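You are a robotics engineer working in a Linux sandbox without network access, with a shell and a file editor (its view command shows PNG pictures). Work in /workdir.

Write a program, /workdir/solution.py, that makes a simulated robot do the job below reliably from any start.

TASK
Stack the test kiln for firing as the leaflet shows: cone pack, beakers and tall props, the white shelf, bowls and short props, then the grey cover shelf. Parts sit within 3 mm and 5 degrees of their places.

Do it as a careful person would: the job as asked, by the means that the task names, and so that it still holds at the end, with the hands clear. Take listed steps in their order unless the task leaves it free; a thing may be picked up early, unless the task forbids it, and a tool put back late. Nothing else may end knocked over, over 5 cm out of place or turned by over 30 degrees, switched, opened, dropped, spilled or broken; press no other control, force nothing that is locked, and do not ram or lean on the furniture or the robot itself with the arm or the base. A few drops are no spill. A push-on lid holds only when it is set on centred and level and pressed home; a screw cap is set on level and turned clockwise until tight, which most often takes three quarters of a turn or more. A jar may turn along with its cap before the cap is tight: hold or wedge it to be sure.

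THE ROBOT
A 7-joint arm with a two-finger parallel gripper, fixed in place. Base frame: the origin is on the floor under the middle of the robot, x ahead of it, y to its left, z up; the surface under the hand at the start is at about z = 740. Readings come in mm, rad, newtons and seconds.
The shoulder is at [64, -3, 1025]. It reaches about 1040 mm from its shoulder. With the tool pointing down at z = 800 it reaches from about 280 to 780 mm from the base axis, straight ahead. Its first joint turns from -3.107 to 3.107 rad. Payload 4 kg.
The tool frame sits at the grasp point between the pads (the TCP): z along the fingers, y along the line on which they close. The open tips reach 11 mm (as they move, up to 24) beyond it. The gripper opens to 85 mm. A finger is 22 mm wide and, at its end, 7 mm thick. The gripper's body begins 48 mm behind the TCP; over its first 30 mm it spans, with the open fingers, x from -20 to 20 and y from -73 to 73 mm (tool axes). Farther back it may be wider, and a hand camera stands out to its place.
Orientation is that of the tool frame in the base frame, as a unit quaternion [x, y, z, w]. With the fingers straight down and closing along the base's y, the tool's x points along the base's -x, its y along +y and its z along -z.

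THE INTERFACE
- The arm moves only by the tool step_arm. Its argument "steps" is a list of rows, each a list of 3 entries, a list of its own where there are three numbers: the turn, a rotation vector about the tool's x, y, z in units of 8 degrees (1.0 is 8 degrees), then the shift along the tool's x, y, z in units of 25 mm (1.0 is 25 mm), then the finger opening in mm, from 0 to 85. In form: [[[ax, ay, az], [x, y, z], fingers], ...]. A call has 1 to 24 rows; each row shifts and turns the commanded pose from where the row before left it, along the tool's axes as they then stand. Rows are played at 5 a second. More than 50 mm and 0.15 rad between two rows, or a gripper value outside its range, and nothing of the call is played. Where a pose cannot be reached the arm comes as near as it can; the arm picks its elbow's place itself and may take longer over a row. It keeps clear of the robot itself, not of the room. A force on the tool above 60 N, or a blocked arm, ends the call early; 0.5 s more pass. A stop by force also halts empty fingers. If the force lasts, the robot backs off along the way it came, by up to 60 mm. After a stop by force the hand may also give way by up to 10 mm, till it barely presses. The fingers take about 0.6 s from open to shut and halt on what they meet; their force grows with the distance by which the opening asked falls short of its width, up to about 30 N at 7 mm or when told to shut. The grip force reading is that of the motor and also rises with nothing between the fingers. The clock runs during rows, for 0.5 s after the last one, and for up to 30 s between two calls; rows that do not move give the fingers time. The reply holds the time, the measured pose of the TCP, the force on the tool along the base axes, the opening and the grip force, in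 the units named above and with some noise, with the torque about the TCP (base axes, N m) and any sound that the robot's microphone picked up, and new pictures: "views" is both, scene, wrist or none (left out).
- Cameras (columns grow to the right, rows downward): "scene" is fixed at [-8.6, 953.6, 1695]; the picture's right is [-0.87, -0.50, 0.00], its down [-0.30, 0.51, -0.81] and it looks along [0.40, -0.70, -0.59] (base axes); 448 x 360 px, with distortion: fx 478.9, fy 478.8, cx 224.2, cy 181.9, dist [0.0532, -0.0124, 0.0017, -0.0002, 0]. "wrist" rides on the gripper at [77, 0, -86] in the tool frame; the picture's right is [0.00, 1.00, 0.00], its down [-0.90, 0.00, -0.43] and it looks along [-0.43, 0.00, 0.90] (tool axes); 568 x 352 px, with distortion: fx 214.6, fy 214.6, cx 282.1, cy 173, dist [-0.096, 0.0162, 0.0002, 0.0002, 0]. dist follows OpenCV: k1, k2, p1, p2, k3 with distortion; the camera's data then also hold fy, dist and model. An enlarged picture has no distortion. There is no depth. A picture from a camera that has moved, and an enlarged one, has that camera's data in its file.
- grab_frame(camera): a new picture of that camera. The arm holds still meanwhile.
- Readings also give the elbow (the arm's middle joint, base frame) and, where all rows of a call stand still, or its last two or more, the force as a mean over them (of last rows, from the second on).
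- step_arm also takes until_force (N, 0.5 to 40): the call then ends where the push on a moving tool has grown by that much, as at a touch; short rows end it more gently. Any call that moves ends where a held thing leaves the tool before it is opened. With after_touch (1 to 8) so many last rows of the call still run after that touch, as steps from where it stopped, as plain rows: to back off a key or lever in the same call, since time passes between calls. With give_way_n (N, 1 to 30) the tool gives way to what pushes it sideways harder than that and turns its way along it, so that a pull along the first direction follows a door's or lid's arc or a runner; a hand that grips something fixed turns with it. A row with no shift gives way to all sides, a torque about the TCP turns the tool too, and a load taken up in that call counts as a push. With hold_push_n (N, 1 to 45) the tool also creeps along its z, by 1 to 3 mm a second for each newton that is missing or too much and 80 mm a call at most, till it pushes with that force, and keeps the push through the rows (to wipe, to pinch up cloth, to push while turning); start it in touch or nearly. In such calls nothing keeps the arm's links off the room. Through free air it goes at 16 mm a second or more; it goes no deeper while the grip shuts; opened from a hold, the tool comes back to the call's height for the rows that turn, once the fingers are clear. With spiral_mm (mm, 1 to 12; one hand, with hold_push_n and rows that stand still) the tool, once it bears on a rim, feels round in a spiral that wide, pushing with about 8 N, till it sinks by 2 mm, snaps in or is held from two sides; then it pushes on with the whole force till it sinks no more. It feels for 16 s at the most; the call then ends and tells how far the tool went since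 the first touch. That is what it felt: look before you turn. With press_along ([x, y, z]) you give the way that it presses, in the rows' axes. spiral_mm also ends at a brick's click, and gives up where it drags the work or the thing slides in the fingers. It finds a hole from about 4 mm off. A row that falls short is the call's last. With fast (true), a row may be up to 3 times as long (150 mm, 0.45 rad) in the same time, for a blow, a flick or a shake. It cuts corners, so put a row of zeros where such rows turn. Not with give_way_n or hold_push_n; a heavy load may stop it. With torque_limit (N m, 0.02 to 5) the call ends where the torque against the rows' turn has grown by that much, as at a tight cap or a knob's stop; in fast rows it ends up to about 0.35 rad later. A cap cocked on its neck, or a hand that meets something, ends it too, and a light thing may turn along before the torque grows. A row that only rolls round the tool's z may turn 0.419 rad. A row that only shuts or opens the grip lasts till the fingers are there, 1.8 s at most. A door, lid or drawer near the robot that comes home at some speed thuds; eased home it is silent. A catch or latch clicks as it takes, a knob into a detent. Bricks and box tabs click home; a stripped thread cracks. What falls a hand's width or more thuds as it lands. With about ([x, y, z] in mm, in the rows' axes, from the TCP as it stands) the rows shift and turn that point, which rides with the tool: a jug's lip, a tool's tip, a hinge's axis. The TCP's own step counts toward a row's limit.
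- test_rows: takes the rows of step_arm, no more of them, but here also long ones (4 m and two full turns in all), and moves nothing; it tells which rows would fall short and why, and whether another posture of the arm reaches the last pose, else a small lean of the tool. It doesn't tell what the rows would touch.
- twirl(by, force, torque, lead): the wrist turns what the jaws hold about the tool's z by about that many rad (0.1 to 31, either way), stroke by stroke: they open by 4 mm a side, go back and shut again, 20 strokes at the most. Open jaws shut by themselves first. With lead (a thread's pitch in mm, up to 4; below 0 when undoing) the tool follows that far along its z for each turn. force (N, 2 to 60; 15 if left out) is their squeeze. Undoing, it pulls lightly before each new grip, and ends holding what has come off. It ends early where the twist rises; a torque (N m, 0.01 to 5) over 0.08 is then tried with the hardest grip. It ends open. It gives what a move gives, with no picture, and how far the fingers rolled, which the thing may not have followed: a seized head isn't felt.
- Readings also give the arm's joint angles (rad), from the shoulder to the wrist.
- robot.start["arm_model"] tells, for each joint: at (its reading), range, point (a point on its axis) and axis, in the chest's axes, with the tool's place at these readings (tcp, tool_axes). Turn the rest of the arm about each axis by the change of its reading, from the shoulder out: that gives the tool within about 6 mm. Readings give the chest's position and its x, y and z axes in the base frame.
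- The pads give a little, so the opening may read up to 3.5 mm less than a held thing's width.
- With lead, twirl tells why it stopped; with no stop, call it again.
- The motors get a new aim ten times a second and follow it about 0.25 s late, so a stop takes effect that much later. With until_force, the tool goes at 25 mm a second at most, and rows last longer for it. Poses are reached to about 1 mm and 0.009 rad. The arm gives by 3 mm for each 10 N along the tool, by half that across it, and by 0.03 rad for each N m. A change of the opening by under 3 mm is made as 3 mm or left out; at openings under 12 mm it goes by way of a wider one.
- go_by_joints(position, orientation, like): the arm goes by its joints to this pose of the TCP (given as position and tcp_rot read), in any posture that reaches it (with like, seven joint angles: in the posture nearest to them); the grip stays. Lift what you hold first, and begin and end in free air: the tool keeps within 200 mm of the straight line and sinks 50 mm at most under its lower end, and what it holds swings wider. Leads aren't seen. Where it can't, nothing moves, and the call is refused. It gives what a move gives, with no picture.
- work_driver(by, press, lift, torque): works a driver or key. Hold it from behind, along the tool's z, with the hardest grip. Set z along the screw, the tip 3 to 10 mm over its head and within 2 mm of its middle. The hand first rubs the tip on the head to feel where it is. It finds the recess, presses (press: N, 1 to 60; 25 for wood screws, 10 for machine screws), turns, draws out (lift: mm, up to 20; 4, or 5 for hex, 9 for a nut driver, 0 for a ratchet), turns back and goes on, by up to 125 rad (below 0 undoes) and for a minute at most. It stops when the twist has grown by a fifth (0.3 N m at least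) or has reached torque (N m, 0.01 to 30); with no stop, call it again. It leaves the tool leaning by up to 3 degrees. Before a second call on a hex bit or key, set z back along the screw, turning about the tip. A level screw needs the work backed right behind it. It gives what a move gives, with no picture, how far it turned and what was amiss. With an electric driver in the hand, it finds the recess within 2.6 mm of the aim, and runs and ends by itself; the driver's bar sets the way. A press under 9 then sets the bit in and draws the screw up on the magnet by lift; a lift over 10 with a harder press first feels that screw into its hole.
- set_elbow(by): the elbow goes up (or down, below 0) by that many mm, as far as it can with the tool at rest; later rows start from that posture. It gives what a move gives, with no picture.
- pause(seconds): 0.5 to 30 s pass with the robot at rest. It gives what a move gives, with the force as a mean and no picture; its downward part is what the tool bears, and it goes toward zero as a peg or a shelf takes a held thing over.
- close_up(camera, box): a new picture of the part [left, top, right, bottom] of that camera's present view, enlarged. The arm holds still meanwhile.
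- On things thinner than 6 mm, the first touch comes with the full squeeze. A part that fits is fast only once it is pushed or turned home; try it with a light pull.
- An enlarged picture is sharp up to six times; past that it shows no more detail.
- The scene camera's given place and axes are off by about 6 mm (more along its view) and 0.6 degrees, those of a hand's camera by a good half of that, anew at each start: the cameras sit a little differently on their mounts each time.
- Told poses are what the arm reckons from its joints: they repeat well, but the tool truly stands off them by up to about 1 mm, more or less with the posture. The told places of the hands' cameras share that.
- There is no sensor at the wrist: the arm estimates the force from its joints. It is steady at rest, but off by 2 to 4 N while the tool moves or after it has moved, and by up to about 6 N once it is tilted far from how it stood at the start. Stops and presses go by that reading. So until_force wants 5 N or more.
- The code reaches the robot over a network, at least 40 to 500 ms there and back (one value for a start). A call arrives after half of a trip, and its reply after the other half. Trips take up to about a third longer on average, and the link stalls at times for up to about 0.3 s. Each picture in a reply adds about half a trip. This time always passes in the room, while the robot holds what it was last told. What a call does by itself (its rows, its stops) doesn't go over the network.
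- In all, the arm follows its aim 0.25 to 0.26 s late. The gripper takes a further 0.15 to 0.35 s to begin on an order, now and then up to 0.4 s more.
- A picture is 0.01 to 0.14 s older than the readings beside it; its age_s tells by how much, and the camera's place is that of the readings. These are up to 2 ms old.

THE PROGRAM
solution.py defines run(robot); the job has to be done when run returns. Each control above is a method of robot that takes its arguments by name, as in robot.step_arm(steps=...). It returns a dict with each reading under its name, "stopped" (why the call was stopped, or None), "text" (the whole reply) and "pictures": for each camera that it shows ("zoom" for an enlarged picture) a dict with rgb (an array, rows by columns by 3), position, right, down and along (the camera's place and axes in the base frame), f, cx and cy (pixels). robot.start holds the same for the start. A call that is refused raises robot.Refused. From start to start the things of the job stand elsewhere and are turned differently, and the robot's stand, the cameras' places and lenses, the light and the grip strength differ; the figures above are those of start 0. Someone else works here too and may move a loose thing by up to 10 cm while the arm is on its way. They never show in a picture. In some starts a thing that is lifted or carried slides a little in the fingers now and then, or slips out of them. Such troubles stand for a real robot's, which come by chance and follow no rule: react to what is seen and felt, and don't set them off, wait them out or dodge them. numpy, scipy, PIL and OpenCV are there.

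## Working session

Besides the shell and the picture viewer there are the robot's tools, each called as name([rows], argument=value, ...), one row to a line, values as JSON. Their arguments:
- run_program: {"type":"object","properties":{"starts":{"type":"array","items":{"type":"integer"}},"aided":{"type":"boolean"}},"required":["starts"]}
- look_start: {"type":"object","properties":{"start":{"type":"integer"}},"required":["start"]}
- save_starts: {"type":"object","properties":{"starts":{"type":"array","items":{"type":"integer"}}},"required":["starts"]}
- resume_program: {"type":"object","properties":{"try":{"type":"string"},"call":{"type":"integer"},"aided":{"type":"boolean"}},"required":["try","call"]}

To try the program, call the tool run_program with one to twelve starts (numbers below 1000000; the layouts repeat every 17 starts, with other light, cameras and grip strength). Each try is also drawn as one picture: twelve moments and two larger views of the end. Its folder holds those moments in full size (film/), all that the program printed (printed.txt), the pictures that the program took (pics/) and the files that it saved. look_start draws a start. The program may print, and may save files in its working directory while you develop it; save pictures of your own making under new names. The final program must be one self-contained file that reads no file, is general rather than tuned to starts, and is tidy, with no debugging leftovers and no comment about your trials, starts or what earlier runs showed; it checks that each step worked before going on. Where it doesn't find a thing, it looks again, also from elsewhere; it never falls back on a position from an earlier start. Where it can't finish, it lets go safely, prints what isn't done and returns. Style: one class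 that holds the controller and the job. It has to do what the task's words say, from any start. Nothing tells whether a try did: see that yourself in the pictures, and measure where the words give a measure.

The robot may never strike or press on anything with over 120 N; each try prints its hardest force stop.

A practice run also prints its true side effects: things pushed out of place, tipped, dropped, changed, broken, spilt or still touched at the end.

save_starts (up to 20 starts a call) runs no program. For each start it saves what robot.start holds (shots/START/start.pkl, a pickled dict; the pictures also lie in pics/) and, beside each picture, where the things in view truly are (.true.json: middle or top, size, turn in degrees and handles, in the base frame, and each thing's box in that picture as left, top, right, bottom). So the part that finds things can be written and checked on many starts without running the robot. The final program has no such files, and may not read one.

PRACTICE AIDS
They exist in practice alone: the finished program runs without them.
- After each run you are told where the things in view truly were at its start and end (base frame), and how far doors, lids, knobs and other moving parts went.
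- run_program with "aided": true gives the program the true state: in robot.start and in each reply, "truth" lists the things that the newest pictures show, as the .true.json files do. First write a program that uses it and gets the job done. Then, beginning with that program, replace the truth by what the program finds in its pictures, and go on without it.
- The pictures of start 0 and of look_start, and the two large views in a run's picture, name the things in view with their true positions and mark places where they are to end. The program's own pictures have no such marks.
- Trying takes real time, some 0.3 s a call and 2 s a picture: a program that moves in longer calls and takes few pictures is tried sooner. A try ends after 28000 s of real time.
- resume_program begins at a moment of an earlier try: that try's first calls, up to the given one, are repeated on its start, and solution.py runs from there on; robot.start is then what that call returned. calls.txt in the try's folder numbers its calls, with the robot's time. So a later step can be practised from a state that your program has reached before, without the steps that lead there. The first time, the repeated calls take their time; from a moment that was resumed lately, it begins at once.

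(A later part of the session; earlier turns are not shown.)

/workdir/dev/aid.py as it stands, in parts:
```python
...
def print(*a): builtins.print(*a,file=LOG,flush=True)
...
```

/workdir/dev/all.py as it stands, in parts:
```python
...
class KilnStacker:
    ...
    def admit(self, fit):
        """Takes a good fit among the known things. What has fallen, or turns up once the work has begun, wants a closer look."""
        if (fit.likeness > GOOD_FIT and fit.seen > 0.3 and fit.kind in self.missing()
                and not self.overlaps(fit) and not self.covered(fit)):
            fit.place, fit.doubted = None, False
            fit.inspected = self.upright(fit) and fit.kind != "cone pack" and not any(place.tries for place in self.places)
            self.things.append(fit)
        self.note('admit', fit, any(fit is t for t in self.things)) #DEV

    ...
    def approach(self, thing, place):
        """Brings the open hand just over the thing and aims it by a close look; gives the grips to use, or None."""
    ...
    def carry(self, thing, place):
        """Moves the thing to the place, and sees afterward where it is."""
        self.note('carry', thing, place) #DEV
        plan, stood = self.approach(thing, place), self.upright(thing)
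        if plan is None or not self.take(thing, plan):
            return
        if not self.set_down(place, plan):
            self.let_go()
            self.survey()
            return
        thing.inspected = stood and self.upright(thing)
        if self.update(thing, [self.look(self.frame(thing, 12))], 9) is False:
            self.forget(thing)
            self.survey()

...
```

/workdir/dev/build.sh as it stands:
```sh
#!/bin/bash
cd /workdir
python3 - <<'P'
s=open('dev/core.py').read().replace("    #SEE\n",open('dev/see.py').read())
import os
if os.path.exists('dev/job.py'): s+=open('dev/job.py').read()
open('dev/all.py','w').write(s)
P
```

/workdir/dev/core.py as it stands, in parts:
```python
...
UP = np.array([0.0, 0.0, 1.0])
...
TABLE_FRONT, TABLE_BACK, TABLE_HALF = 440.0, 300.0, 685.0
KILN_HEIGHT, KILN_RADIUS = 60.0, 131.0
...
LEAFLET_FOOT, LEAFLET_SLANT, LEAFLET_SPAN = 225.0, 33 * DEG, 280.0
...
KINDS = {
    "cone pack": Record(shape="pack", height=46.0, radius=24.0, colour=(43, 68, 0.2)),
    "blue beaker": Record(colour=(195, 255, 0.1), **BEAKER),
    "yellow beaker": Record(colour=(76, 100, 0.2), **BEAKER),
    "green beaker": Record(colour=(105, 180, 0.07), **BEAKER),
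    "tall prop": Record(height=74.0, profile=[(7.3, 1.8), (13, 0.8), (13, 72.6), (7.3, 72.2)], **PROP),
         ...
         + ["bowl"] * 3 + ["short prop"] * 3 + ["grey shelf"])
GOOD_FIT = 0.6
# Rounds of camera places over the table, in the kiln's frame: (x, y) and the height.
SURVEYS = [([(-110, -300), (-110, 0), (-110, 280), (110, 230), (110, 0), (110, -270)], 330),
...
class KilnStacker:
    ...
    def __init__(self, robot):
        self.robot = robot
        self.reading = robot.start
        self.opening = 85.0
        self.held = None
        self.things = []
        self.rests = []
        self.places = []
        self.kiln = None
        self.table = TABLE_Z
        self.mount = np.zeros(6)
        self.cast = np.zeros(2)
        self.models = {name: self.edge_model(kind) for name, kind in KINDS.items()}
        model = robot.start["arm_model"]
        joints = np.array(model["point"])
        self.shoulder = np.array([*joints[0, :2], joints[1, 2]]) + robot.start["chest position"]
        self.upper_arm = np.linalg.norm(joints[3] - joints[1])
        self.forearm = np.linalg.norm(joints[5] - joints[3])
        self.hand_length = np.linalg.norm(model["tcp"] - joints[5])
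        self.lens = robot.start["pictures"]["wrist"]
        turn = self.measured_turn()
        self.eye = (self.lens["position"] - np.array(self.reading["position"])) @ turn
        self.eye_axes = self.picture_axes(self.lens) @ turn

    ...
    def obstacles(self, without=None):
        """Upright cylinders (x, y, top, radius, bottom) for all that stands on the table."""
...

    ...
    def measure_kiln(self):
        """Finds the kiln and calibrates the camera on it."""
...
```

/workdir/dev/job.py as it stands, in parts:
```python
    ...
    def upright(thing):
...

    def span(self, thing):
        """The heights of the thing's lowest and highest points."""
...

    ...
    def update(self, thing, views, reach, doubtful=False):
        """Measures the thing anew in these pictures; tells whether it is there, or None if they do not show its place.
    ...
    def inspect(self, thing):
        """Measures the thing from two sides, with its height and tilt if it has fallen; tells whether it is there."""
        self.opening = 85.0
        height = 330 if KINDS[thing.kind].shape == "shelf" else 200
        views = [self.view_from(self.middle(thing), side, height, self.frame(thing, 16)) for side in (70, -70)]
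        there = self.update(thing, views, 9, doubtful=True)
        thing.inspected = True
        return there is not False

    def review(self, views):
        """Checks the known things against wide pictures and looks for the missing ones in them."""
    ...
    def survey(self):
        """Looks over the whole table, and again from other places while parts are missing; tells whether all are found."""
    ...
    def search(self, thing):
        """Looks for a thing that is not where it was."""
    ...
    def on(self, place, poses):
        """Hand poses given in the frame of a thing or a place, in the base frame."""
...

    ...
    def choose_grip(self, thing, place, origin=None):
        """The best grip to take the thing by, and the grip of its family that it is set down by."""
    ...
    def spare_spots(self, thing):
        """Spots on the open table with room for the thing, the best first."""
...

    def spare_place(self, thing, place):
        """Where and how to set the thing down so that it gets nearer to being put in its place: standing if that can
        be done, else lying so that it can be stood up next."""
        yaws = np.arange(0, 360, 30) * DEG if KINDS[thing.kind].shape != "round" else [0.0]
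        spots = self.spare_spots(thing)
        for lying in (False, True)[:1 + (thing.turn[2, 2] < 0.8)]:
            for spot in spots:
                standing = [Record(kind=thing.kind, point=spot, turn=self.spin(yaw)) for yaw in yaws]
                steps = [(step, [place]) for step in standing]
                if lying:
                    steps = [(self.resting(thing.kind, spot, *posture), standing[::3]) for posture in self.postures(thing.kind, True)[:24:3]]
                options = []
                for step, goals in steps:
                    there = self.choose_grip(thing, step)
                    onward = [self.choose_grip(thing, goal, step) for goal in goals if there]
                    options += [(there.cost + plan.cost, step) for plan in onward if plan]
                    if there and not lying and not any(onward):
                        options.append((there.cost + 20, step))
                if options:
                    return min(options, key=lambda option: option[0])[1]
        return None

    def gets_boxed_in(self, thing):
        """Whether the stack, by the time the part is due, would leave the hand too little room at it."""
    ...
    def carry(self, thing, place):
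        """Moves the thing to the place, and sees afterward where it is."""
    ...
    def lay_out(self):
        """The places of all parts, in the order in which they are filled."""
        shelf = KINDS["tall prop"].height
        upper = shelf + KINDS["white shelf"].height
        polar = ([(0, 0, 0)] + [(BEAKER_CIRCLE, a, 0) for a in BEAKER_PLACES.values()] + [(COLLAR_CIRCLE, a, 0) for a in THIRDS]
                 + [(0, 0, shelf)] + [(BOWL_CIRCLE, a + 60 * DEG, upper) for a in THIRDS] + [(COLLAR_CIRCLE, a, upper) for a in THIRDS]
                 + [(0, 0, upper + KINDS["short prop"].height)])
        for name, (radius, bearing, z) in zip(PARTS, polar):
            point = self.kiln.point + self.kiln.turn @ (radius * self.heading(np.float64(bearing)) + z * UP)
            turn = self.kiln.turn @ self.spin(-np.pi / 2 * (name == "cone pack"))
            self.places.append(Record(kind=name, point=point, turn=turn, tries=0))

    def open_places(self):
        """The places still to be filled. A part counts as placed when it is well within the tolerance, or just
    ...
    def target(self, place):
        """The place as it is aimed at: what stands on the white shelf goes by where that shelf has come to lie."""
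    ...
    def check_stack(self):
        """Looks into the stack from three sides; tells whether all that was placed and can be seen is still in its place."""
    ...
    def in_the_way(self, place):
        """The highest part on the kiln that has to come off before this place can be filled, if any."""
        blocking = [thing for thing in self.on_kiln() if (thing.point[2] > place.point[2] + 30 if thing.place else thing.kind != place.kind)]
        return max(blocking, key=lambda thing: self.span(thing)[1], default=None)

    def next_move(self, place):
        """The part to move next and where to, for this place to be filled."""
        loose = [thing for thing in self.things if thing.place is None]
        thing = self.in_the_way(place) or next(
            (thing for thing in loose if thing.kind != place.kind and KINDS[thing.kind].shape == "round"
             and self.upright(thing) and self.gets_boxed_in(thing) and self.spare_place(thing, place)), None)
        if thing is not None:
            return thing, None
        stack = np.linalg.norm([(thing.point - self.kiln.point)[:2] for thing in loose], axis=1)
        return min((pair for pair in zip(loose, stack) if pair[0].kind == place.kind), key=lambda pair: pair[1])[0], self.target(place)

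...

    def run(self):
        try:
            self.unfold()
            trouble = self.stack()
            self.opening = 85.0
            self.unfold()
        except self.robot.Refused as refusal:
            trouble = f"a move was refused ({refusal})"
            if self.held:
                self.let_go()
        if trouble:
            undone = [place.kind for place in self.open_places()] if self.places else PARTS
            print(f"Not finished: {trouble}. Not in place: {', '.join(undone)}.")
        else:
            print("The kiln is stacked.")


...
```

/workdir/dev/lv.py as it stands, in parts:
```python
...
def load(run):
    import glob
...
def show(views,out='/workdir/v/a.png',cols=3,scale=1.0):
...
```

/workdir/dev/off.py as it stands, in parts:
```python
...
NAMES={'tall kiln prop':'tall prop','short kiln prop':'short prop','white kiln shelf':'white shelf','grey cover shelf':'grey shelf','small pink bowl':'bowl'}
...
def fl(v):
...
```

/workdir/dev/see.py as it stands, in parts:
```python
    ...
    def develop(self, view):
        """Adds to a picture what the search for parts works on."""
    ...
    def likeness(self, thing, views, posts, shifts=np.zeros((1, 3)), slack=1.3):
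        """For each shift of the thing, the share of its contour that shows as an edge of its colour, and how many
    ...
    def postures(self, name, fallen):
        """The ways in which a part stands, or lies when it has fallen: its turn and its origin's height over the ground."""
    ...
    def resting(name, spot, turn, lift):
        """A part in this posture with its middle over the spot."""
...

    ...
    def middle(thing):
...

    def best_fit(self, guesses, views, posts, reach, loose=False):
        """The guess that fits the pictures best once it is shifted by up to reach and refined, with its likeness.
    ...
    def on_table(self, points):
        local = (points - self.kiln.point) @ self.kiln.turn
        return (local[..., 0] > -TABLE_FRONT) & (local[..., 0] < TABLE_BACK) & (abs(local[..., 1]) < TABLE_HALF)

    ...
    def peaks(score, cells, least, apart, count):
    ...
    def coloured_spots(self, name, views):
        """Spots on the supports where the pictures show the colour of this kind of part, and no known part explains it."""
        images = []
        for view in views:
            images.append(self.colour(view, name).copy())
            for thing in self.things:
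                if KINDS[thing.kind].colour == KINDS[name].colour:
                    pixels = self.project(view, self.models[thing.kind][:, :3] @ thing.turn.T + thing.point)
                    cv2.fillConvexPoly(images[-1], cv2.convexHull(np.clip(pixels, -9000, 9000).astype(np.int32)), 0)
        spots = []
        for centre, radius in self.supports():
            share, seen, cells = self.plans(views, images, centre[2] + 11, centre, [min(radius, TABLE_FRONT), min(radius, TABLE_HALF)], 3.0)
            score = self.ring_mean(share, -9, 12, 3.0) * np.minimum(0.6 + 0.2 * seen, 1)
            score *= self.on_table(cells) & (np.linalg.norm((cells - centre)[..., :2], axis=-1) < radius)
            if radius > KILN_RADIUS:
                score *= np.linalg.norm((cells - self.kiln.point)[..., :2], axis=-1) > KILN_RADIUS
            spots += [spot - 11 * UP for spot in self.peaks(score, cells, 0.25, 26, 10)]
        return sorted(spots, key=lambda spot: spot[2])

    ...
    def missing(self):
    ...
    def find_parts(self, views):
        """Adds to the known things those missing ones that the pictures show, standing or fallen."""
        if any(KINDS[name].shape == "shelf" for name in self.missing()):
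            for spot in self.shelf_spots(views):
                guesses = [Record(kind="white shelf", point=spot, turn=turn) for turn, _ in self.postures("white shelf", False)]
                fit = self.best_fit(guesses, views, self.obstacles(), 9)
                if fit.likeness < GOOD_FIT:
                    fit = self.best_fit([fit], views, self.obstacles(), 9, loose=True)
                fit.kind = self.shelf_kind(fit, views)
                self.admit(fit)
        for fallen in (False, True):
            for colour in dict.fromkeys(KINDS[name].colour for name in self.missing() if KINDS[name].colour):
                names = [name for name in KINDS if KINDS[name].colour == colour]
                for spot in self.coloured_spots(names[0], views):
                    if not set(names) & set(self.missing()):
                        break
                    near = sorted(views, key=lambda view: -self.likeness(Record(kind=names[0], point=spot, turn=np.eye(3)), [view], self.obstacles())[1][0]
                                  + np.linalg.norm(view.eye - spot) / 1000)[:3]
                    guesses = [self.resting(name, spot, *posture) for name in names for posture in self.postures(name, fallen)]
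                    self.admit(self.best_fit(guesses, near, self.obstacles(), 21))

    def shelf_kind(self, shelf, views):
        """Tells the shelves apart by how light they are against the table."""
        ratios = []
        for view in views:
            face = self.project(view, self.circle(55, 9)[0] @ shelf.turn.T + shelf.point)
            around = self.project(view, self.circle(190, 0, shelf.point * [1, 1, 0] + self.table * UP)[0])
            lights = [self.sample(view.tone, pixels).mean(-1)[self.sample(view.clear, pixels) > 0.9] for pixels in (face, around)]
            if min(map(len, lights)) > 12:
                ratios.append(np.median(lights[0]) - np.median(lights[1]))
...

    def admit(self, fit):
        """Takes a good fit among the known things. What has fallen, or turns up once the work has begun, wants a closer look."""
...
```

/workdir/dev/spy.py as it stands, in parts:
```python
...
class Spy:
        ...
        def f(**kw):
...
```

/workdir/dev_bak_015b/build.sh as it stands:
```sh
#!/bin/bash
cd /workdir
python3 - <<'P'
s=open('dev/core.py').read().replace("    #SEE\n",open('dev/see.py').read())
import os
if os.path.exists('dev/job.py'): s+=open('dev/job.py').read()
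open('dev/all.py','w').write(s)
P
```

```bash
cd /workdir; for k in 46 47 48 49 50 51 52 53 54 55 56 57; do echo "== $k $(grep -c CARRY runs/017_start$k/log.txt)"; grep -A60 DROPPED runs/017_start$k/log.txt | grep 'DROPPED\|admit True\|CARRY' | head -7 | cut -c1-130; done
```

```text
== 46 19
   DROPPED tall prop [656.1, 74.4, 959.5]
  128 admit True tall prop [676.3  98.1 799.9] tilt 0 yaw 0 like 0.61/2.2
  137 admit True tall prop [698.7 138.4 739.9] tilt 0 yaw 0 like 0.62/1.6
== 47 18
   DROPPED bowl [628.8, 90.5, 954.0]
  195 admit True bowl [603.4  55.6 883.1] tilt 0 yaw 0 like 0.69/2.8
199 t=404.8 CARRY bowl [604.5  56.  883.1] tilt 0 yaw 0 -> [673.8 179.7 883.1] tilt 0
215 t=432.4 CARRY bowl [668.3 174.1 883.1] tilt 0 yaw -10 -> [673.8 179.7 883.1] tilt 0
229 t=454.1 CARRY bowl [ 586.8 -233.8  740.1] tilt 0 yaw 0 -> [570.8 120.4 883.1] tilt 0
243 t=482.1 CARRY bowl [ 563.2 -386.7  740.1] tilt 0 yaw 0 -> [673.7  60.9 883.1] tilt 0
258 t=512.6 CARRY short prop [530.  -79.9 740.1] tilt 0 yaw 0 -> [715.6 120.6 883.1] tilt 0
== 48 19
   DROPPED yellow beaker [672.2, 75.8, 929.1]
  98 admit True yellow beaker [708.2  87.8 760.6] tilt 87 yaw -1 like 0.66/1.5
== 49 2
   DROPPED cone pack [639.9, -178.5, 855.1]
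  72 admit True cone pack [951.6 289.  740.5] tilt 0 yaw 85 like 0.64/1.9
  81 admit True cone pack [919.5 -50.8 740.5] tilt 0 yaw 96 like 0.69/2.0
  90 admit True cone pack [ 853.7 -384.9  740.5] tilt 0 yaw 38 like 0.60/1.5
  99 admit True cone pack [ 919.7 -185.1  740.5] tilt 0 yaw 87 like 0.65/2.0
  108 admit True cone pack [916.2  24.  740.5] tilt 0 yaw 88 like 0.63/1.6
  117 admit True cone pack [ 863.9 -371.4  740.5] tilt 0 yaw 78 like 0.64/1.4
== 50 17
   DROPPED tall prop [627.2, 271.7, 980.4]
  161 admit True tall prop [698.  258.3 753.7] tilt 90 yaw 148 like 0.93/2.9
165 t=301.3 CARRY tall prop [697.8 260.2 753.6] tilt 90 yaw 149 -> [448.9 388.9 740.7] tilt 0
186 t=336.1 CARRY tall prop [448.  390.  740.7] tilt 0 yaw -70 -> [602.8  53.3 800.7] tilt 0
== 51 21
   DROPPED bowl [575.2, -351.8, 962.9]
  212 admit True bowl [ 584.  -345.9  740.1] tilt 0 yaw 0 like 0.96/3.0
  212 admit True short prop [811.  190.  753.1] tilt 90 yaw 158 like 0.84/0.5
216 t=397.8 CARRY bowl [ 583.6 -345.9  740.1] tilt 0 yaw 0 -> [570.5 -79.6 883.1] tilt 0
230 t=421.2 CARRY bowl [ 416.7 -434.5  740.1] tilt 0 yaw 0 -> [ 673.3 -139.2  883.1] tilt 0
244 t=447.1 CARRY short prop [ 459.1 -246.7  740.1] tilt 0 yaw 0 -> [715.3 -80.  883.1] tilt 0
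== 52 4
   DROPPED green beaker [672.7, 14.8, 883.5]
  102 admit True green beaker [819.6 -81.6 760.3] tilt 87 yaw 154 like 0.93/3.0
== 53 17
   DROPPED short prop [562.8, -12.8, 997.3]
  248 admit True short prop [523.  -35.5 740.6] tilt 0 yaw 0 like 0.98/3.0
252 t=484.4 CARRY short prop [522.9 -35.6 740.6] tilt 0 yaw 0 -> [715.9 119.  883.6] tilt 0
266 t=508.6 CARRY short prop [ 628.6 -166.   740.6] tilt 0 yaw 0 -> [601.7 184.5 883.6] tilt 0
280 t=535.2 CARRY short prop [ 631.8 -305.7  740.6] tilt 0 yaw 0 -> [602.1  52.9 883.6] tilt 0
300 t=575.5 CARRY grey shelf [ 765.3 -145.5  770.6] tilt 0 yaw 0 -> [639.7 118.7 933.6] tilt 0
== 54 17
   DROPPED green beaker [625.4, 89.0, 943.9]
  102 admit True green beaker [616.3 156.3 760.2] tilt 87 yaw 95 like 0.91/3.0
106 t=181.0 CARRY green beaker [615.9 158.9 758.6] tilt 87 yaw 95 -> [603.9 253.7 739.9] tilt 0
125 t=213.1 CARRY green beaker [602.5 253.2 739.9] tilt 0 yaw -10 -> [ 672.  -237.3  799.9] tilt 0
141 t=236.4 CARRY tall prop [ 801.4 -117.7  739.9] tilt 0 yaw 0 -> [ 716.1 -181.9  799.9] tilt 0
155 t=256.1 CARRY tall prop [526.6  64.2 739.9] tilt 0 yaw 0 -> [ 602.1 -116.   799.9] tilt 0
169 t=276.9 CARRY tall prop [471.4 147.9 739.9] tilt 0 yaw 0 -> [ 602.  -247.6  799.9] tilt 0
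== 55 12
   DROPPED bowl [669.1, -137.4, 959.3]
  219 admit True bowl [ 936.3 -353.4  738.8] tilt 0 yaw 0 like 0.97/2.2
== 56 18
   DROPPED cone pack [560.9, -360.4, 876.7]
  73 admit True cone pack [ 449.8 -378.3  739.7] tilt 0 yaw 131 like 0.69/3.0
  82 admit True cone pack [ 449.6 -378.4  739.7] tilt 0 yaw 126 like 0.63/2.0
  91 admit True cone pack [ 449.2 -378.9  739.7] tilt 0 yaw 127 like 0.64/2.0
  100 admit True cone pack [ 449.4 -378.9  739.7] tilt 0 yaw 126 like 0.64/2.0
== 57 17
   DROPPED short prop [541.4, -65.1, 995.8]
  220 admit True short prop [ 540.7 -135.6  753. ] tilt 90 yaw 115 like 0.97/3.0
224 t=383.7 CARRY short prop [ 540.8 -136.7  751.3] tilt 89 yaw 115 -> [ 493.  -250.3  740. ] tilt 0
238 t=410.1 CARRY short prop [455.1 -74.9 740. ] tilt 0 yaw 0 -> [715.9  71.6 883. ] tilt 0
258 t=445.1 CARRY short prop [ 493.  -249.9  740. ] tilt 0 yaw 60 -> [601.6 136.9 883. ] tilt 0
272 t=467.5 CARRY short prop [ 669.4 -347.3  740. ] tilt 0 yaw 0 -> [602.2   5.3 883. ] tilt 0
```

```bash
cd /workdir; cat dev/lv.py; for k in 49 56; do echo "== $k"; grep -A45 DROPPED runs/017_start$k/log.txt | cut -c1-170 | grep -v 'update survey\|update search' | head -30; done; tail -8 runs/017_start56/log.txt | cut -c1-170;  echo == 52; grep -A45 DROPPED runs/017_start52/log.txt | cut -c1-170 | grep -v 'update survey'
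```

```text
import pickle,sys,cv2,numpy as np
sys.path.insert(0,'/workdir'); from sheet import sheet
def load(run):
    import glob
    return pickle.load(open(glob.glob(f'/workdir/runs/{run}*/log.pkl')[0],'rb'))
def show(views,out='/workdir/v/a.png',cols=3,scale=1.0):
    sheet([v.rgb[...,::-1].astype(np.uint8).copy() for v in views],out,cols,scale,[f'{v.n} {v.tag}' for v in views])
if __name__=='__main__':
    L=load(sys.argv[1]); import re
    V=[v for v in L['views'] if re.search(sys.argv[2],f'{v.n} {v.tag}')]
    show(V,cols=int(sys.argv[3]) if len(sys.argv)>3 else 3,scale=float(sys.argv[4]) if len(sys.argv)>4 else 1); print(len(V))
== 49
   DROPPED cone pack [639.9, -178.5, 855.1]
  72 admit True cone pack [951.6 289.  740.5] tilt 0 yaw 85 like 0.64/1.9
  76 update inspect cone pack like 0.51/2.0 moved [0.1 0.2 0. ] turned [ 0.  0. -1.] | fit-true [326.8 483.2 -59.5] tilt 0 yaw -93.0
  81 admit False cone pack [847.2  79.1 740.5] tilt 0 yaw 48 like 0.54/0.4
  81 admit True cone pack [919.5 -50.8 740.5] tilt 0 yaw 96 like 0.69/2.0
  85 update inspect cone pack like 0.23/2.0 moved [-0.   2.6  0. ] turned [0.  0.  0.8] | fit-true [294.5 145.7 -59.5] tilt 0 yaw -93.0
  90 admit False cone pack [902.4  -5.7 740.5] tilt 0 yaw 15 like 0.55/1.8
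  90 admit True cone pack [ 853.7 -384.9  740.5] tilt 0 yaw 38 like 0.60/1.5
  94 update inspect cone pack like 0.39/1.7 moved [ 8.7 -6.   0. ] turned [0.  0.  0.6] | fit-true [ 237.4 -196.9  -59.5] tilt 0 yaw -93.0
  99 admit False cone pack [ 643.7 -579.3  740.5] tilt 0 yaw 44 like 0.70/0.8
  99 admit False cone pack [ 622.5 -585.4  740.5] tilt 0 yaw 52 like 0.72/0.4
  99 admit True cone pack [ 919.7 -185.1  740.5] tilt 0 yaw 87 like 0.65/2.0
  103 update inspect cone pack like 0.48/2.0 moved [-5.8 -6.9  0. ] turned [ 0.   0.  -2.4] | fit-true [288.9   2.  -59.5] tilt 0 yaw -93.0
  108 admit True cone pack [916.2  24.  740.5] tilt 0 yaw 88 like 0.63/1.6
  112 update inspect cone pack like 0.43/2.0 moved [ -6.4 -10.2   0. ] turned [0. 0. 1.] | fit-true [284.8 207.7 -59.5] tilt 0 yaw -93.0
  117 admit True cone pack [ 863.9 -371.4  740.5] tilt 0 yaw 78 like 0.64/1.4
  121 update inspect cone pack like 0.32/1.9 moved [ 0.  -0.3  0. ] turned [  0.   0. 180.] | fit-true [ 238.9 -177.7  -59.5] tilt 0 yaw -93.0
  126 admit False cone pack [ 638.3 -580.5  740.5] tilt 0 yaw 25 like 0.68/0.8
  126 admit False cone pack [ 617.5 -580.8  740.5] tilt 0 yaw 137 like 0.66/0.4
  126 admit False cone pack [ 823.7 -873.4  740.5] tilt 0 yaw 0 like 0.00/0.0
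  126 admit True cone pack [921.1 -71.6 740.5] tilt 0 yaw 88 like 0.64/2.0
  130 update inspect cone pack like 0.21/2.0 moved [-0.5 -0.6  0. ] turned [0.  0.  1.6] | fit-true [295.6 121.8 -59.5] tilt 0 yaw -93.0
== 56
   DROPPED cone pack [560.9, -360.4, 876.7]
  73 admit True cone pack [ 449.8 -378.3  739.7] tilt 0 yaw 131 like 0.69/3.0
  77 update inspect cone pack like 0.45/2.0 moved [-0.2 -0.3  0. ] turned [ 0.   0.  -4.6] | fit-true [12.7  8.4 12.7] tilt 90 yaw 127.0
  82 admit True cone pack [ 449.6 -378.4  739.7] tilt 0 yaw 126 like 0.63/2.0
  86 update inspect cone pack like 0.45/2.0 moved [ 0.2 -0.3  0. ] turned [0.  0.  1.1] | fit-true [12.8  8.3 12.7] tilt 90 yaw 127.0
  91 admit True cone pack [ 449.2 -378.9  739.7] tilt 0 yaw 127 like 0.64/2.0
  95 update inspect cone pack like 0.45/2.0 moved [0.5 0.3 0. ] turned [ 0.   0.  -0.6] | fit-true [12.7  8.4 12.7] tilt 90 yaw 127.0
  682 update carry short prop like 0.85/0.9 moved [-0.1  0.4  0. ] turned [0. 0. 0.] | fit-true [-0.2 -0.6 -0.3] tilt 0 yaw -101.0
682 t=1089.8 CARRY short prop [ 334.1 -588.7  739.7] tilt 0 yaw -60 -> [ 601.5 -345.7  882.7] tilt 0
  685 update approach short prop like 0.95/1.0 moved [-0.2 -0.4  0. ] turned [0. 0. 0.] | fit-true [-0.  -1.1 -0.3] tilt 0 yaw -81.0
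  688 shut w=25.5 hand [-70.    0.1   0.1] F=[-0.7, 1.2, 0.4]
  692 held measure_held short prop like 0.84/0.0 moved [-1.7 -0.6 -0.2] turned [-0.1  0.6  0.1] | fit-true [-0.4 -0.5 -0.3] tilt 0 yaw -41.0
  693 down off [ 0.1 -0.1  0.3] F=[-0.2, 1.1, 1.1] hand [-29.9   0.4   0.2] J3=-0.36
  696 update carry short prop like 0.90/0.8 moved [ 0.5 -0.5  0. ] turned [0. 0. 0.] | fit-true [ 0.  -1.2 -0.3] tilt 0 yaw -40.0
real 809 cpu 95 kiln [ 640.1 -280.2  799.7]
== 52
   DROPPED green beaker [672.7, 14.8, 883.5]
  102 admit False green beaker [783.5 -55.4 740. ] tilt 0 yaw 0 like 0.47/3.0
  102 admit False green beaker [795.8 -60.5 740. ] tilt 0 yaw 0 like 0.44/3.0
  102 admit False green beaker [783.5 -55.4 740. ] tilt 0 yaw 0 like 0.47/3.0
  102 admit False green beaker [782.5 -75.3 740. ] tilt 0 yaw 0 like 0.44/2.9
  102 admit False green beaker [783.5 -55.4 740. ] tilt 0 yaw 0 like 0.47/3.0
  102 admit False green beaker [783.5 -55.4 740. ] tilt 0 yaw 0 like 0.47/3.0
  102 admit False green beaker [782.5 -75.3 740. ] tilt 0 yaw 0 like 0.44/2.9
  102 admit False green beaker [808.7 -80.6 740. ] tilt 0 yaw 0 like 0.28/3.0
  102 admit False green beaker [791.1 -97.9 740. ] tilt 0 yaw 0 like 0.23/2.8
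  102 admit True green beaker [819.6 -81.6 760.3] tilt 87 yaw 154 like 0.93/3.0
  106 update inspect green beaker like 0.97/2.0 moved [-0.8  0.2 -1.5] turned [-0.5  0.5 -0.2] | fit-true [-0.1 -0.5  0.3] tilt 87 yaw 63.0
real 186 cpu 22 kiln [640.9  69.8 800. ]
```

```bash
cd /workdir; python3 - <<'P'
import sys; sys.path.insert(0,'dev')
from lv import *
V=[]
for run,ns in (('017_start49',(66,70,72)),('017_start56',(75,77)),('017_start52',(104,106)),('017_start55',(221,223))):
    L=load(run); vs=[v for v in L['views'] if v.n in ns]; V+=vs
show(V,cols=3,scale=.8); print([(v.n,v.tag) for v in V])
P
```

```text
[(66, 'survey'), (70, 'survey'), (72, 'survey'), (75, 'inspect'), (77, 'inspect'), (104, 'inspect'), (106, 'inspect'), (221, 'inspect'), (223, 'inspect')]
```

View /workdir/v/a.png

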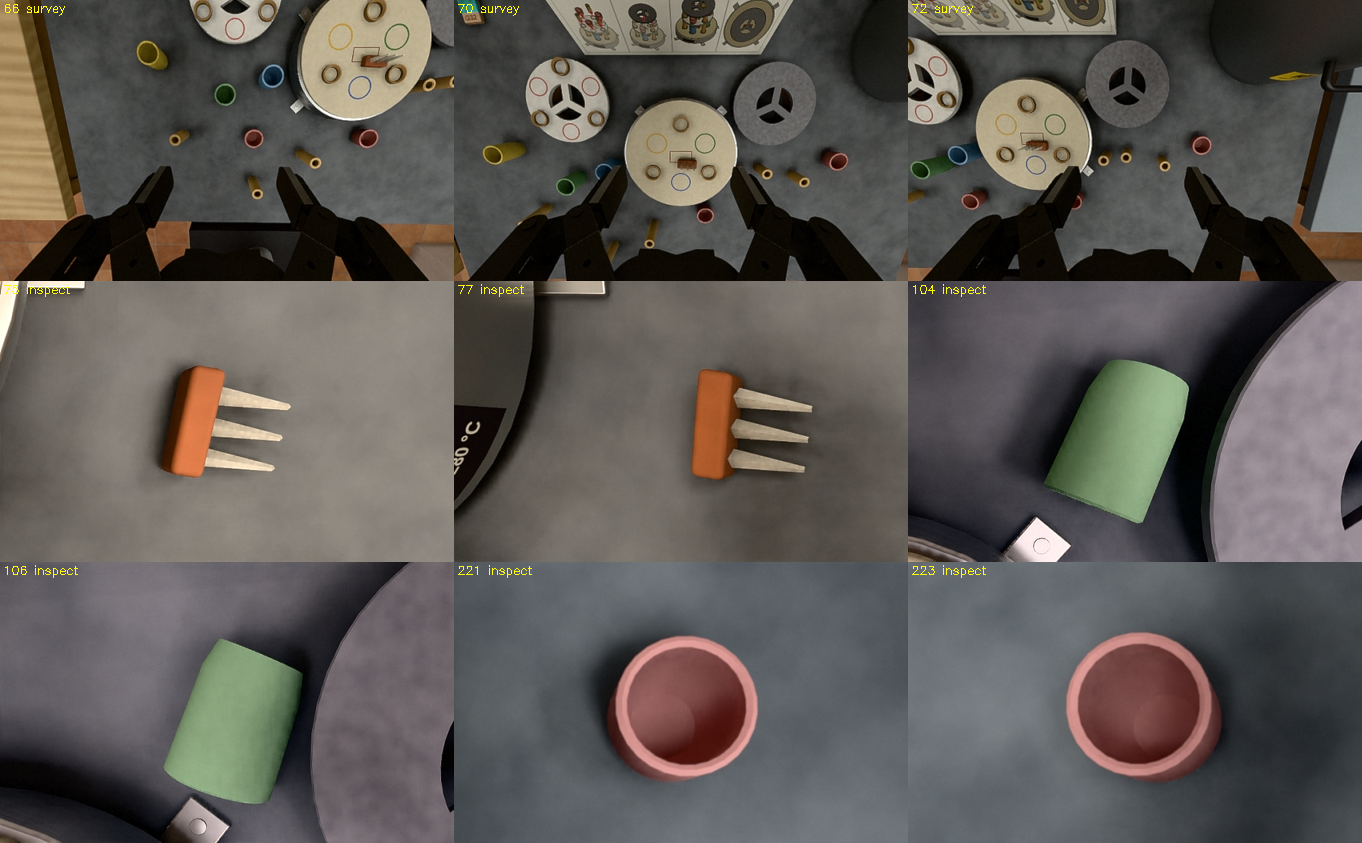

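```bash
cd /workdir; grep -A200 DROPPED runs/017_start51/log.txt | grep 'admit\|CARRY\|inspect\|covered\|neighbour\|like 0\.[0-5]' | cut -c1-150 | head -40; echo; grep -A200 DROPPED runs/017_start46/log.txt | grep 'admit True\|CARRY\|inspect\|covered\|neighbour\|like 0\.[0-5]' | grep -v 'admit False' | cut -c1-150 | head -16;  echo; grep -A200 DROPPED runs/017_start48/log.txt | grep 'admit True\|CARRY\|inspect\|covered\|neighbour\|like 0\.[0-5]' | grep -v 'admit False' | cut -c1-150 | head -14
```

```text
  212 update survey short prop like 0.14/5.0 moved [-0. -0.  0.] turned [0. 0. 0.] | fit-true [  7.7 -34.9  13.1] tilt 90 yaw -165.0
  212 admit True bowl [ 584.  -345.9  740.1] tilt 0 yaw 0 like 0.96/3.0
  212 admit False short prop [790.5 247.4 740.1] tilt 0 yaw 0 like 0.49/1.4
  212 admit False short prop [782.1 255.5 740.1] tilt 0 yaw 0 like 0.45/1.4
  212 admit False short prop [759.7 262.  740.1] tilt 0 yaw 0 like 0.38/1.4
  212 admit False tall prop [799.5 193.4 740.1] tilt 0 yaw 0 like 0.47/1.7
  212 admit False tall prop [787.7 180.8 740.1] tilt 0 yaw 0 like 0.43/1.7
  212 admit False short prop [790.5 247.4 740.1] tilt 0 yaw 0 like 0.49/1.4
  212 admit False short prop [741.  254.2 740.1] tilt 0 yaw 0 like 0.40/1.9
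  212 admit False tall prop [731.6 181.9 740.1] tilt 0 yaw 0 like 0.35/2.4
  212 admit False short prop [ 553.3 -281.8  740.1] tilt 0 yaw 0 like 0.53/3.0
  212 admit False tall prop [799.5 196.  740.1] tilt 0 yaw 0 like 0.46/1.7
  212 admit False short prop [ 777.5 -325.4  779.1] tilt 0 yaw 0 like 0.37/2.4
  212 admit False short prop [ 782.8 -364.5  779.1] tilt 0 yaw 0 like 0.24/2.0
  212 admit False short prop [ 740.1 -343.5  779.1] tilt 0 yaw 0 like 0.18/2.2
  212 admit False tall prop [717.9 -85.1 800.1] tilt 0 yaw 0 like 0.52/0.3
  212 admit False short prop [723.3 -56.3 800.1] tilt 0 yaw 0 like 0.44/1.3
  212 admit False tall prop [717.9 -85.1 800.1] tilt 0 yaw 0 like 0.52/0.3
  212 admit False short prop [ 721.2 -110.1  800.1] tilt 0 yaw 0 like 0.48/1.4
  212 admit False short prop [719.2 -39.6 800.1] tilt 0 yaw 0 like 0.40/1.4
  212 admit False short prop [663.  -15.7 800.1] tilt 0 yaw 0 like 0.78/0.2
  212 admit False short prop [ 606.9 -145.9  800.1] tilt 0 yaw 0 like 0.57/0.4
  212 admit False tall prop [613.  -78.8 800.1] tilt 0 yaw 0 like 0.00/0.0
  212 admit False short prop [673.2   2.4 800.1] tilt 0 yaw 0 like 0.44/1.5
  212 admit False tall prop [680.7 -19.4 800.1] tilt 0 yaw 0 like 0.14/0.0
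  212 admit False short prop [721.2 -77.6 883.1] tilt 0 yaw 0 like 0.32/2.7
  212 admit False short prop [591.5 -25.3 883.1] tilt 0 yaw 0 like 0.27/2.6
  212 admit False short prop [ 591.7 -135.1  883.1] tilt 0 yaw 0 like 0.31/2.4
  212 admit False tall prop [644.6 -33.4 883.1] tilt 0 yaw 0 like 0.31/1.8
  212 admit False tall prop [ 643.6 -106.1  883.1] tilt 0 yaw 0 like 0.26/3.0
  212 admit False tall prop [590.5 -81.5 883.1] tilt 0 yaw 0 like 0.27/1.7
  212 admit False short prop [799.6 239.7 753.1] tilt 90 yaw 150 like 0.00/0.0
  212 admit False short prop [766.5 237.9 753.1] tilt 90 yaw 134 like 0.20/0.0
  212 admit False short prop [717.6 253.4 753.1] tilt 90 yaw 26 like 0.67/0.1
  212 admit True short prop [811.  190.  753.1] tilt 90 yaw 158 like 0.84/0.5
  216 update inspect bowl like 0.98/2.0 moved [-0.4 -0.   0. ] turned [0. 0. 0.] | fit-true [-0.4  0.1  0.1] tilt 0 yaw 162.0
216 t=397.8 CARRY bowl [ 583.6 -345.9  740.1] tilt 0 yaw 0 -> [570.5 -79.6 883.1] tilt 0
230 t=421.2 CARRY bowl [ 416.7 -434.5  740.1] tilt 0 yaw 0 -> [ 673.3 -139.2  883.1] tilt 0
244 t=447.1 CARRY short prop [ 459.1 -246.7  740.1] tilt 0 yaw 0 -> [715.3 -80.  883.1] tilt 0
  262 update inspect short prop like 0.41/0.5 moved [ 1.3  2.7 -2.3] turned [ 3.3  8.2 -3.8] | fit-true [  73.2  283.5 -153.4] tilt 0 yaw 72.0

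  128 admit True tall prop [676.3  98.1 799.9] tilt 0 yaw 0 like 0.61/2.2
  132 update inspect tall prop like 0.40/1.7 moved [-0.8 -0.9  0. ] turned [0. 0. 0.] | fit-true [ -0.5 -22.8  24.9] tilt 90 yaw 124.0
  137 admit True tall prop [698.7 138.4 739.9] tilt 0 yaw 0 like 0.62/1.6
  141 update inspect tall prop like 0.34/1.7 moved [0.7 0.9 0. ] turned [0. 0. 0.] | fit-true [ 23.4  19.3 -35.1] tilt 90 yaw 124.0
  146 admit True tall prop [648.6  98.1 812.9] tilt 90 yaw 38 like 0.78/1.6
  150 update inspect tall prop like 0.84/1.7 moved [-2.1  2.9 -0.9] turned [ 1.4  0.8 -3.6] | fit-true [0.9 2.  0.2] tilt 90 yaw 124.0
150 t=268.6 CARRY tall prop [646.5 100.9 812.1] tilt 90 yaw 35 -> [413.9 203.3 752.9] tilt 90
164 t=294.4 CARRY tall prop [458.  -87.1 739.9] tilt 0 yaw 0 -> [715.   21.1 799.9] tilt 0
  185 update inspect tall prop like 0.95/2.0 moved [ 0.2 -0.4  0.1] turned [ 1.  -2.2  0. ] | fit-true [-1.4  0.6  0.5] tilt 90 yaw -134.0
185 t=331.5 CARRY tall prop [413.  202.6 753.1] tilt 91 yaw 135 -> [387.8 229.4 739.9] tilt 0
  208 update inspect tall prop like 0.98/2.0 moved [-0.4  1.6  0. ] turned [0. 0. 0.] | fit-true [-0.9  0.5 -0.1] tilt 0 yaw 17.0
208 t=375.4 CARRY tall prop [388.1 229.5 739.9] tilt 0 yaw -100 -> [601.   86.9 799.9] tilt 0
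222 t=396.9 CARRY tall prop [518.1 330.2 739.9] tilt 0 yaw 0 -> [600.9 -44.7 799.9] tilt 0
243 t=434.4 CARRY white shelf [755.9 314.9 769.9] tilt 0 yaw 1 -> [639.   21.1 873.9] tilt 0
257 t=458.6 CARRY bowl [ 578.8 -152.3  739.9] tilt 0 yaw 0 -> [673.4  80.5 882.9] tilt 0
271 t=483.6 CARRY bowl [ 405.8 -290.3  739.9] tilt 0 yaw 0 -> [570.4  21.2 882.9] tilt 0

  98 admit True yellow beaker [708.2  87.8 760.6] tilt 87 yaw -1 like 0.66/1.5
  102 update inspect yellow beaker like 0.34/0.5 moved [57.3 -0.2 -4.2] turned [ -12.3    2.1 -176.6] | fit-true [  4.   13.7 -58.2] tilt 87 yaw 95.0
  107 admit True yellow beaker [704.9  75.  820.6] tilt 87 yaw -3 like 0.90/2.0
  111 update inspect yellow beaker like 0.93/2.0 moved [ 0.1  0.  -1.4] turned [-4.2  1.2 -0.7] | fit-true [1.  0.2 0.2] tilt 87 yaw 95.0
111 t=189.1 CARRY yellow beaker [705.   75.  819.3] tilt 88 yaw -4 -> [296.4 286.  760.6] tilt 87
  130 update inspect yellow beaker like 0.98/2.0 moved [-0.1 -0.2 -1.2] turned [11.7 11.9  0.5] | fit-true [0.8 1.  0.6] tilt 87 yaw -56.0
130 t=222.4 CARRY yellow beaker [301.9 281.9 759.5] tilt 88 yaw 44 -> [316.9 306.5 740.3] tilt 0
  150 update inspect yellow beaker like 0.98/2.0 moved [-0.  -0.3  0. ] turned [0. 0. 0.] | fit-true [0.4 0.3 0.3] tilt 0 yaw 161.0
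150 t=256.5 CARRY yellow beaker [316.4 306.3 740.3] tilt 0 yaw -10 -> [672.8  75.6 800.3] tilt 0
164 t=278.7 CARRY green beaker [514.2 446.8 740.3] tilt 0 yaw 0 -> [672.6 -35.3 800.3] tilt 0
179 t=304.0 CARRY tall prop [758.8 144.1 740.3] tilt 0 yaw 0 -> [716.7  20.1 800.3] tilt 0
193 t=324.9 CARRY tall prop [477.8 244.  740.3] tilt 0 yaw 0 -> [602.8  86.1 800.3] tilt 0
207 t=346.8 CARRY tall prop [571.8 395.8 740.3] tilt 0 yaw 0 -> [602.6 -45.6 800.3] tilt 0
228 t=382.3 CARRY white shelf [764.8 297.7 770.3] tilt 0 yaw -1 -> [640.7  20.2 874.3] tilt 0
```

```bash
cd /workdir; python3 - <<'P'
def sub(f,a,b):
    s=open(f).read(); assert s.count(a)==1,(f,a,s.count(a)); open(f,'w').write(s.replace(a,b))
J,S,C='dev/job.py','dev/see.py','dev/core.py'
s=open(S).read()
i=s.index('        for fallen in (False, True):\n            for colour in'); j=s.index('    def shelf_kind')
s=s[:i]+'''        for fit in self.candidates(views, fallen=False):
            if self.merit(fit) > SURE_FIT:
                self.admit(fit)
        for fit in sorted([*self.candidates(views, fallen=False), *self.candidates(views, fallen=True)], key=self.merit, reverse=True):
            self.admit(fit)

    def candidates(self, views, fallen):
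        """Fits of a standing or a fallen part at each spot that has the colour of a missing one."""
        for colour in dict.fromkeys(KINDS[name].colour for name in self.missing() if KINDS[name].colour):
            names = [name for name in KINDS if KINDS[name].colour == colour]
            for spot in self.coloured_spots(names[0], views):
                if not set(names) & set(self.missing()):
                    break
                posts, probe = self.obstacles(), Record(kind=names[0], point=spot, turn=np.eye(3))
                best = sorted(views, key=lambda view: np.linalg.norm(view.eye - spot) / 1000 - self.likeness(probe, [view], posts)[1][0])
                guesses = [self.resting(name, spot, *posture) for name in names for posture in self.postures(name, fallen)]
                yield self.best_fit(guesses, best[:3], posts, 21)

    def merit(self, fit):
        """How far a fit can be trusted: less if little of it is seen, or if a closer look has shown the like of it wrong."""
        wrong = sum(other.kind == fit.kind and np.linalg.norm(self.middle(other) - self.middle(fit)) < 12 for other in self.refuted)
        return fit.likeness - 0.1 * max(1.5 - fit.seen, 0) - 0.15 * wrong

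'''+s[j:]
open(S,'w').write(s)
sub(C,'GOOD_FIT = 0.6\n','GOOD_FIT, SURE_FIT = 0.6, 0.87\n')
sub(C,'        self.rests = []\n','        self.refuted = []\n        self.rests = []\n')
sub(S,'''        return (local[..., 0] > -TABLE_FRONT) & (local[..., 0] < TABLE_BACK) & (abs(local[..., 1]) < TABLE_HALF)''',
'''        back = np.where(abs(local[..., 1]) < LEAFLET_SPAN, LEAFLET_FOOT, TABLE_BACK)
        return (local[..., 0] > -TABLE_FRONT) & (local[..., 0] < back) & (abs(local[..., 1]) < TABLE_HALF)''')
sub(S,'''                score *= np.linalg.norm((cells - self.kiln.point)[..., :2], axis=-1) > KILN_RADIUS
            spots += [spot - 11 * UP for spot in self.peaks(score, cells, 0.25, 26, 10)]''',
'''                for x, y, _, taken in [(*self.kiln.point, KILN_RADIUS), *self.rests]:
                    score *= np.hypot(cells[..., 0] - x, cells[..., 1] - y) > taken
            spots += [spot - 11 * UP for spot in self.peaks(score, cells, 0.25, 26, 12)]''')
sub(J,'''        """Measures the thing from two sides, with its height and tilt if it has fallen; tells whether it is there."""''',
'''        """Measures the thing from two sides, with its height and tilt if it has fallen, or searches for it if it is not
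        there; tells whether it was."""''')
sub(J,'''        there = self.update(thing, views, 9, doubtful=True)
        thing.inspected = True
        return there is not False
''','''        thing.inspected = self.update(thing, views, 9, doubtful=True) is not False
        if not thing.inspected:
            self.refuted.append(thing)
            self.search(thing)
        return thing.inspected
''')
sub(J,'''            self.places.append(Record(kind=name, point=point, turn=turn, tries=0))''',
'''            self.places.append(Record(kind=name, point=point, turn=turn, stage=z + (name != "cone pack"), tries=0))''')
sub(J,'''(thing.point[2] > place.point[2] + 30 if thing.place else thing.kind != place.kind)]''','''(thing.place.stage > place.stage if thing.place else thing.kind != place.kind)]''')
s=open(J).read()
i=s.index('    def next_move'); j=s.index('    def run(self)')
s=s[:i]+'''    def put_aside(self, thing):
        """A move of the thing to the open table or, where the hand has no room at it, of one of its neighbours."""
        def gap(other):
            return np.linalg.norm((self.middle(other) - self.middle(thing))[:2]) - KINDS[other.kind].radius

        beside = [other for other in self.things if other is not thing and gap(other) < 130
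                  and abs(self.span(other)[0] - self.span(thing)[0]) < 40 and (other.place is None or other.point[2] > thing.point[2] - 25)]
        for other in [thing, *sorted(beside, key=gap)]:
            spare = self.spare_place(other)
            if spare:
                return other, spare
        return thing, None

    def next_move(self, place):
        """The part to move next and where to, for this place to be filled."""
        if self.in_the_way(place):
            return self.put_aside(self.in_the_way(place))
        loose = [thing for thing in self.things if thing.place is None]
        for thing in loose:
            if thing.kind != place.kind and KINDS[thing.kind].shape == "round" and self.upright(thing) and self.gets_boxed_in(thing):
                spare = self.spare_place(thing)
                if spare:
                    return thing, spare
        thing = min((thing for thing in loose if thing.kind == place.kind), key=lambda thing: np.linalg.norm((thing.point - self.kiln.point)[:2]))
        if thing.turn[2, 2] < 0.8 or self.choose_grip(thing, self.target(place)) is None:
            return self.put_aside(thing)
        place.tries += 1
        return thing, self.target(place)

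    def stack(self):
        """Fills the places in their order; gives the reason if it cannot go on."""
        if not self.measure_kiln():
            return "the kiln was not found"
        self.lay_out()
        for _ in range(80):
            if self.missing() and not self.survey():
                return "not found: " + ", ".join(self.missing())
            if not all(thing.inspected or self.inspect(thing) for thing in self.things):
                continue
            waiting = self.open_places()
            if (not waiting or KINDS[waiting[0].kind].shape == "shelf") and not self.check_stack():
                continue
            if not waiting:
                return None
            thing, goal = self.next_move(waiting[0])
            if goal is None:
                return f"the hand finds no way to take the {thing.kind}"
            self.carry(thing, goal)
        return "too many tries"

'''+s[j:]
open(J,'w').write(s)
sub(J,'''    def spare_place(self, thing, place):
''','''    def spare_place(self, thing):
''')
sub(J,'''        spots = self.spare_spots(thing)
''','''        spots, place = self.spare_spots(thing), next(place for place in self.places if place.kind == thing.kind)
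''')
P
dev/build.sh
cat > dev/f1.py <<'P'
exec(open('/workdir/dev/off.py').read())
from multiprocessing import Pool
def one(run):
    a,V=load(run); out=[]; i=0
    a.lay_out()
    while i<len(V):
        if V[i].tag!='survey': i+=1; continue
        S=V[i:i+6]; i+=6
        if any(v.tag!='survey' for v in S) or len(out)>1: continue
        a.things=[Record(kind=t.kind,point=t.point,turn=t.turn,place=None,doubted=False,inspected=True) for t in S[0].things]; a.rests=S[0].rests
        T=[t for v in S for t in v.truth]; o=[]
        def note(w,f,ok):
            if w=='admit' and ok:
                d=min([np.linalg.norm(a.middle(f)-t['centre']) for t in T if NAMES.get(t['name'],t['name'])==f.kind]+[999])
                if S[0].things or d>4.5 or f.likeness<.87: o.append(f"{f.kind} {f.likeness:.2f}/{f.seen:.1f} d{d:.1f}"+('' if f.turn[2,2]>.99 else ' LYING'))
        a.note=note; t0=time.time(); a.review([a.develop(fl(v)) for v in S]); out.append(f"{run} {S[0].n} {time.time()-t0:.0f}s {a.missing()} "+' | '.join(o))
    return '\n'.join(out)
with Pool(2) as p: print('\n'.join(p.map(one,[d.split('/')[-2]+'/' for d in sorted(glob.glob(f'/workdir/runs/{sys.argv[1]}*/'))])))
P
time python3 dev/f1.py 017
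```

```text
017_start46/ 20 33s [] blue beaker 0.89/2.2 d4.7 | cone pack 0.85/3.0 d2.8
017_start46/ 118 18s [] tall prop 0.86/1.8 d2.1 LYING
017_start47/ 20 33s [] cone pack 0.84/3.0 d1.6
017_start47/ 185 8s [] bowl 0.73/2.8 d3.4 LYING
017_start48/ 20 31s [] cone pack 0.86/3.0 d0.8
017_start48/ 88 7s [] yellow beaker 0.92/3.0 d2.4 LYING
017_start49/ 20 29s [] cone pack 0.85/1.4 d518.4 LYING
017_start49/ 62 32s [] cone pack 0.82/3.0 d0.6
017_start50/ 20 36s [] cone pack 0.82/3.0 d2.8
017_start50/ 144 18s [] tall prop 0.93/2.9 d3.7 LYING
017_start51/ 20 30s [] cone pack 0.84/2.7 d0.8
017_start51/ 202 18s [] bowl 0.96/3.0 d0.1 | short prop 0.93/3.0 d1.5 LYING
017_start52/ 20 35s [] cone pack 0.82/2.9 d1.4
017_start52/ 92 6s [] green beaker 0.93/3.0 d1.9 LYING
017_start53/ 20 33s [] cone pack 0.72/2.5 d0.7
017_start53/ 105 2s [] tall prop 0.98/3.0 d1.7
017_start54/ 20 6s [] 
017_start54/ 92 5s [] green beaker 0.91/3.0 d4.2 LYING
017_start55/ 20 36s [] yellow beaker 0.83/3.0 d2.8 | cone pack 0.71/3.0 d1.4
017_start55/ 209 1s [] bowl 0.97/2.2 d2.0
017_start56/ 20 31s [] cone pack 0.80/2.0 d1.1
017_start56/ 63 28s [] cone pack 0.98/3.0 d1.9 LYING
017_start57/ 20 5s [] 
017_start57/ 210 15s [] short prop 0.97/3.0 d2.2 LYING
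real	4m35.096s
user	7m58.310s
sys	0m6.785s
```

```bash
cd /workdir; python3 - <<'P'
def sub(f,a,b):
    s=open(f).read(); assert s.count(a)==1,(f,a,s.count(a)); open(f,'w').write(s.replace(a,b))
J,S,C='dev/job.py','dev/see.py','dev/core.py'
sub(S,'''        for fit in sorted([*self.candidates(views, fallen=False), *self.candidates(views, fallen=True)], key=self.merit, reverse=True):
            self.admit(fit)
''','''        for postures in [(False, True)] if self.begun else [(False,), (True,)]:
            fits = [fit for fallen in postures for fit in self.candidates(views, fallen)]
            for fit in sorted(fits, key=self.merit, reverse=True):
                self.admit(fit)
''')
sub(S,'''and not any(place.tries for place in self.places)''','and not self.begun')
sub(C,'        self.held = None\n        self.things','        self.begun = False\n        self.held = None\n        self.things')
sub(J,'''        plan, stood = self.approach(thing, place), self.upright(thing)
''','''        self.begun = True
        plan, stood = self.approach(thing, place), self.upright(thing)
''')
P
dev/build.sh; sed -i 's/a.rests=S\[0\].rests/a.rests=S[0].rests; a.begun=bool(a.things)/' dev/f1.py; python3 dev/f1.py 016 | cut -c1-150
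(cat dev/all.py dev/spy.py dev/drop.py; echo 'SEED,DROPS,DROP_AMONG=0,1,[0,1,2,3,4,5,6,8,9,10,11,12,13]') > solution.py
```

```text
016_start34/ 20 21s [] grey shelf 0.96/3.8 d4.9 | cone pack 0.82/2.6 d2.5
016_start35/ 20 5s [] grey shelf 0.96/3.8 d5.7
016_start36/ 20 20s [] cone pack 0.82/2.7 d2.0
016_start37/ 20 5s [] 
016_start38/ 20 22s [] cone pack 0.77/3.0 d0.5
016_start39/ 20 21s [] grey shelf 0.96/3.7 d4.6 | cone pack 0.78/2.1 d2.3
016_start40/ 20 22s [] yellow beaker 0.84/3.0 d1.2 | cone pack 0.82/3.0 d0.4
016_start41/ 20 6s [] 
016_start42/ 20 22s [] cone pack 0.80/3.0 d2.0
016_start43/ 20 5s [] 
016_start44/ 20 20s [] bowl 0.90/3.0 d5.3 | cone pack 0.86/0.5 d257.9
016_start45/ 20 22s [] grey shelf 0.96/4.2 d4.6 | yellow beaker 0.87/2.6 d2.9 | cone pack 0.82/2.9 d1.1
```

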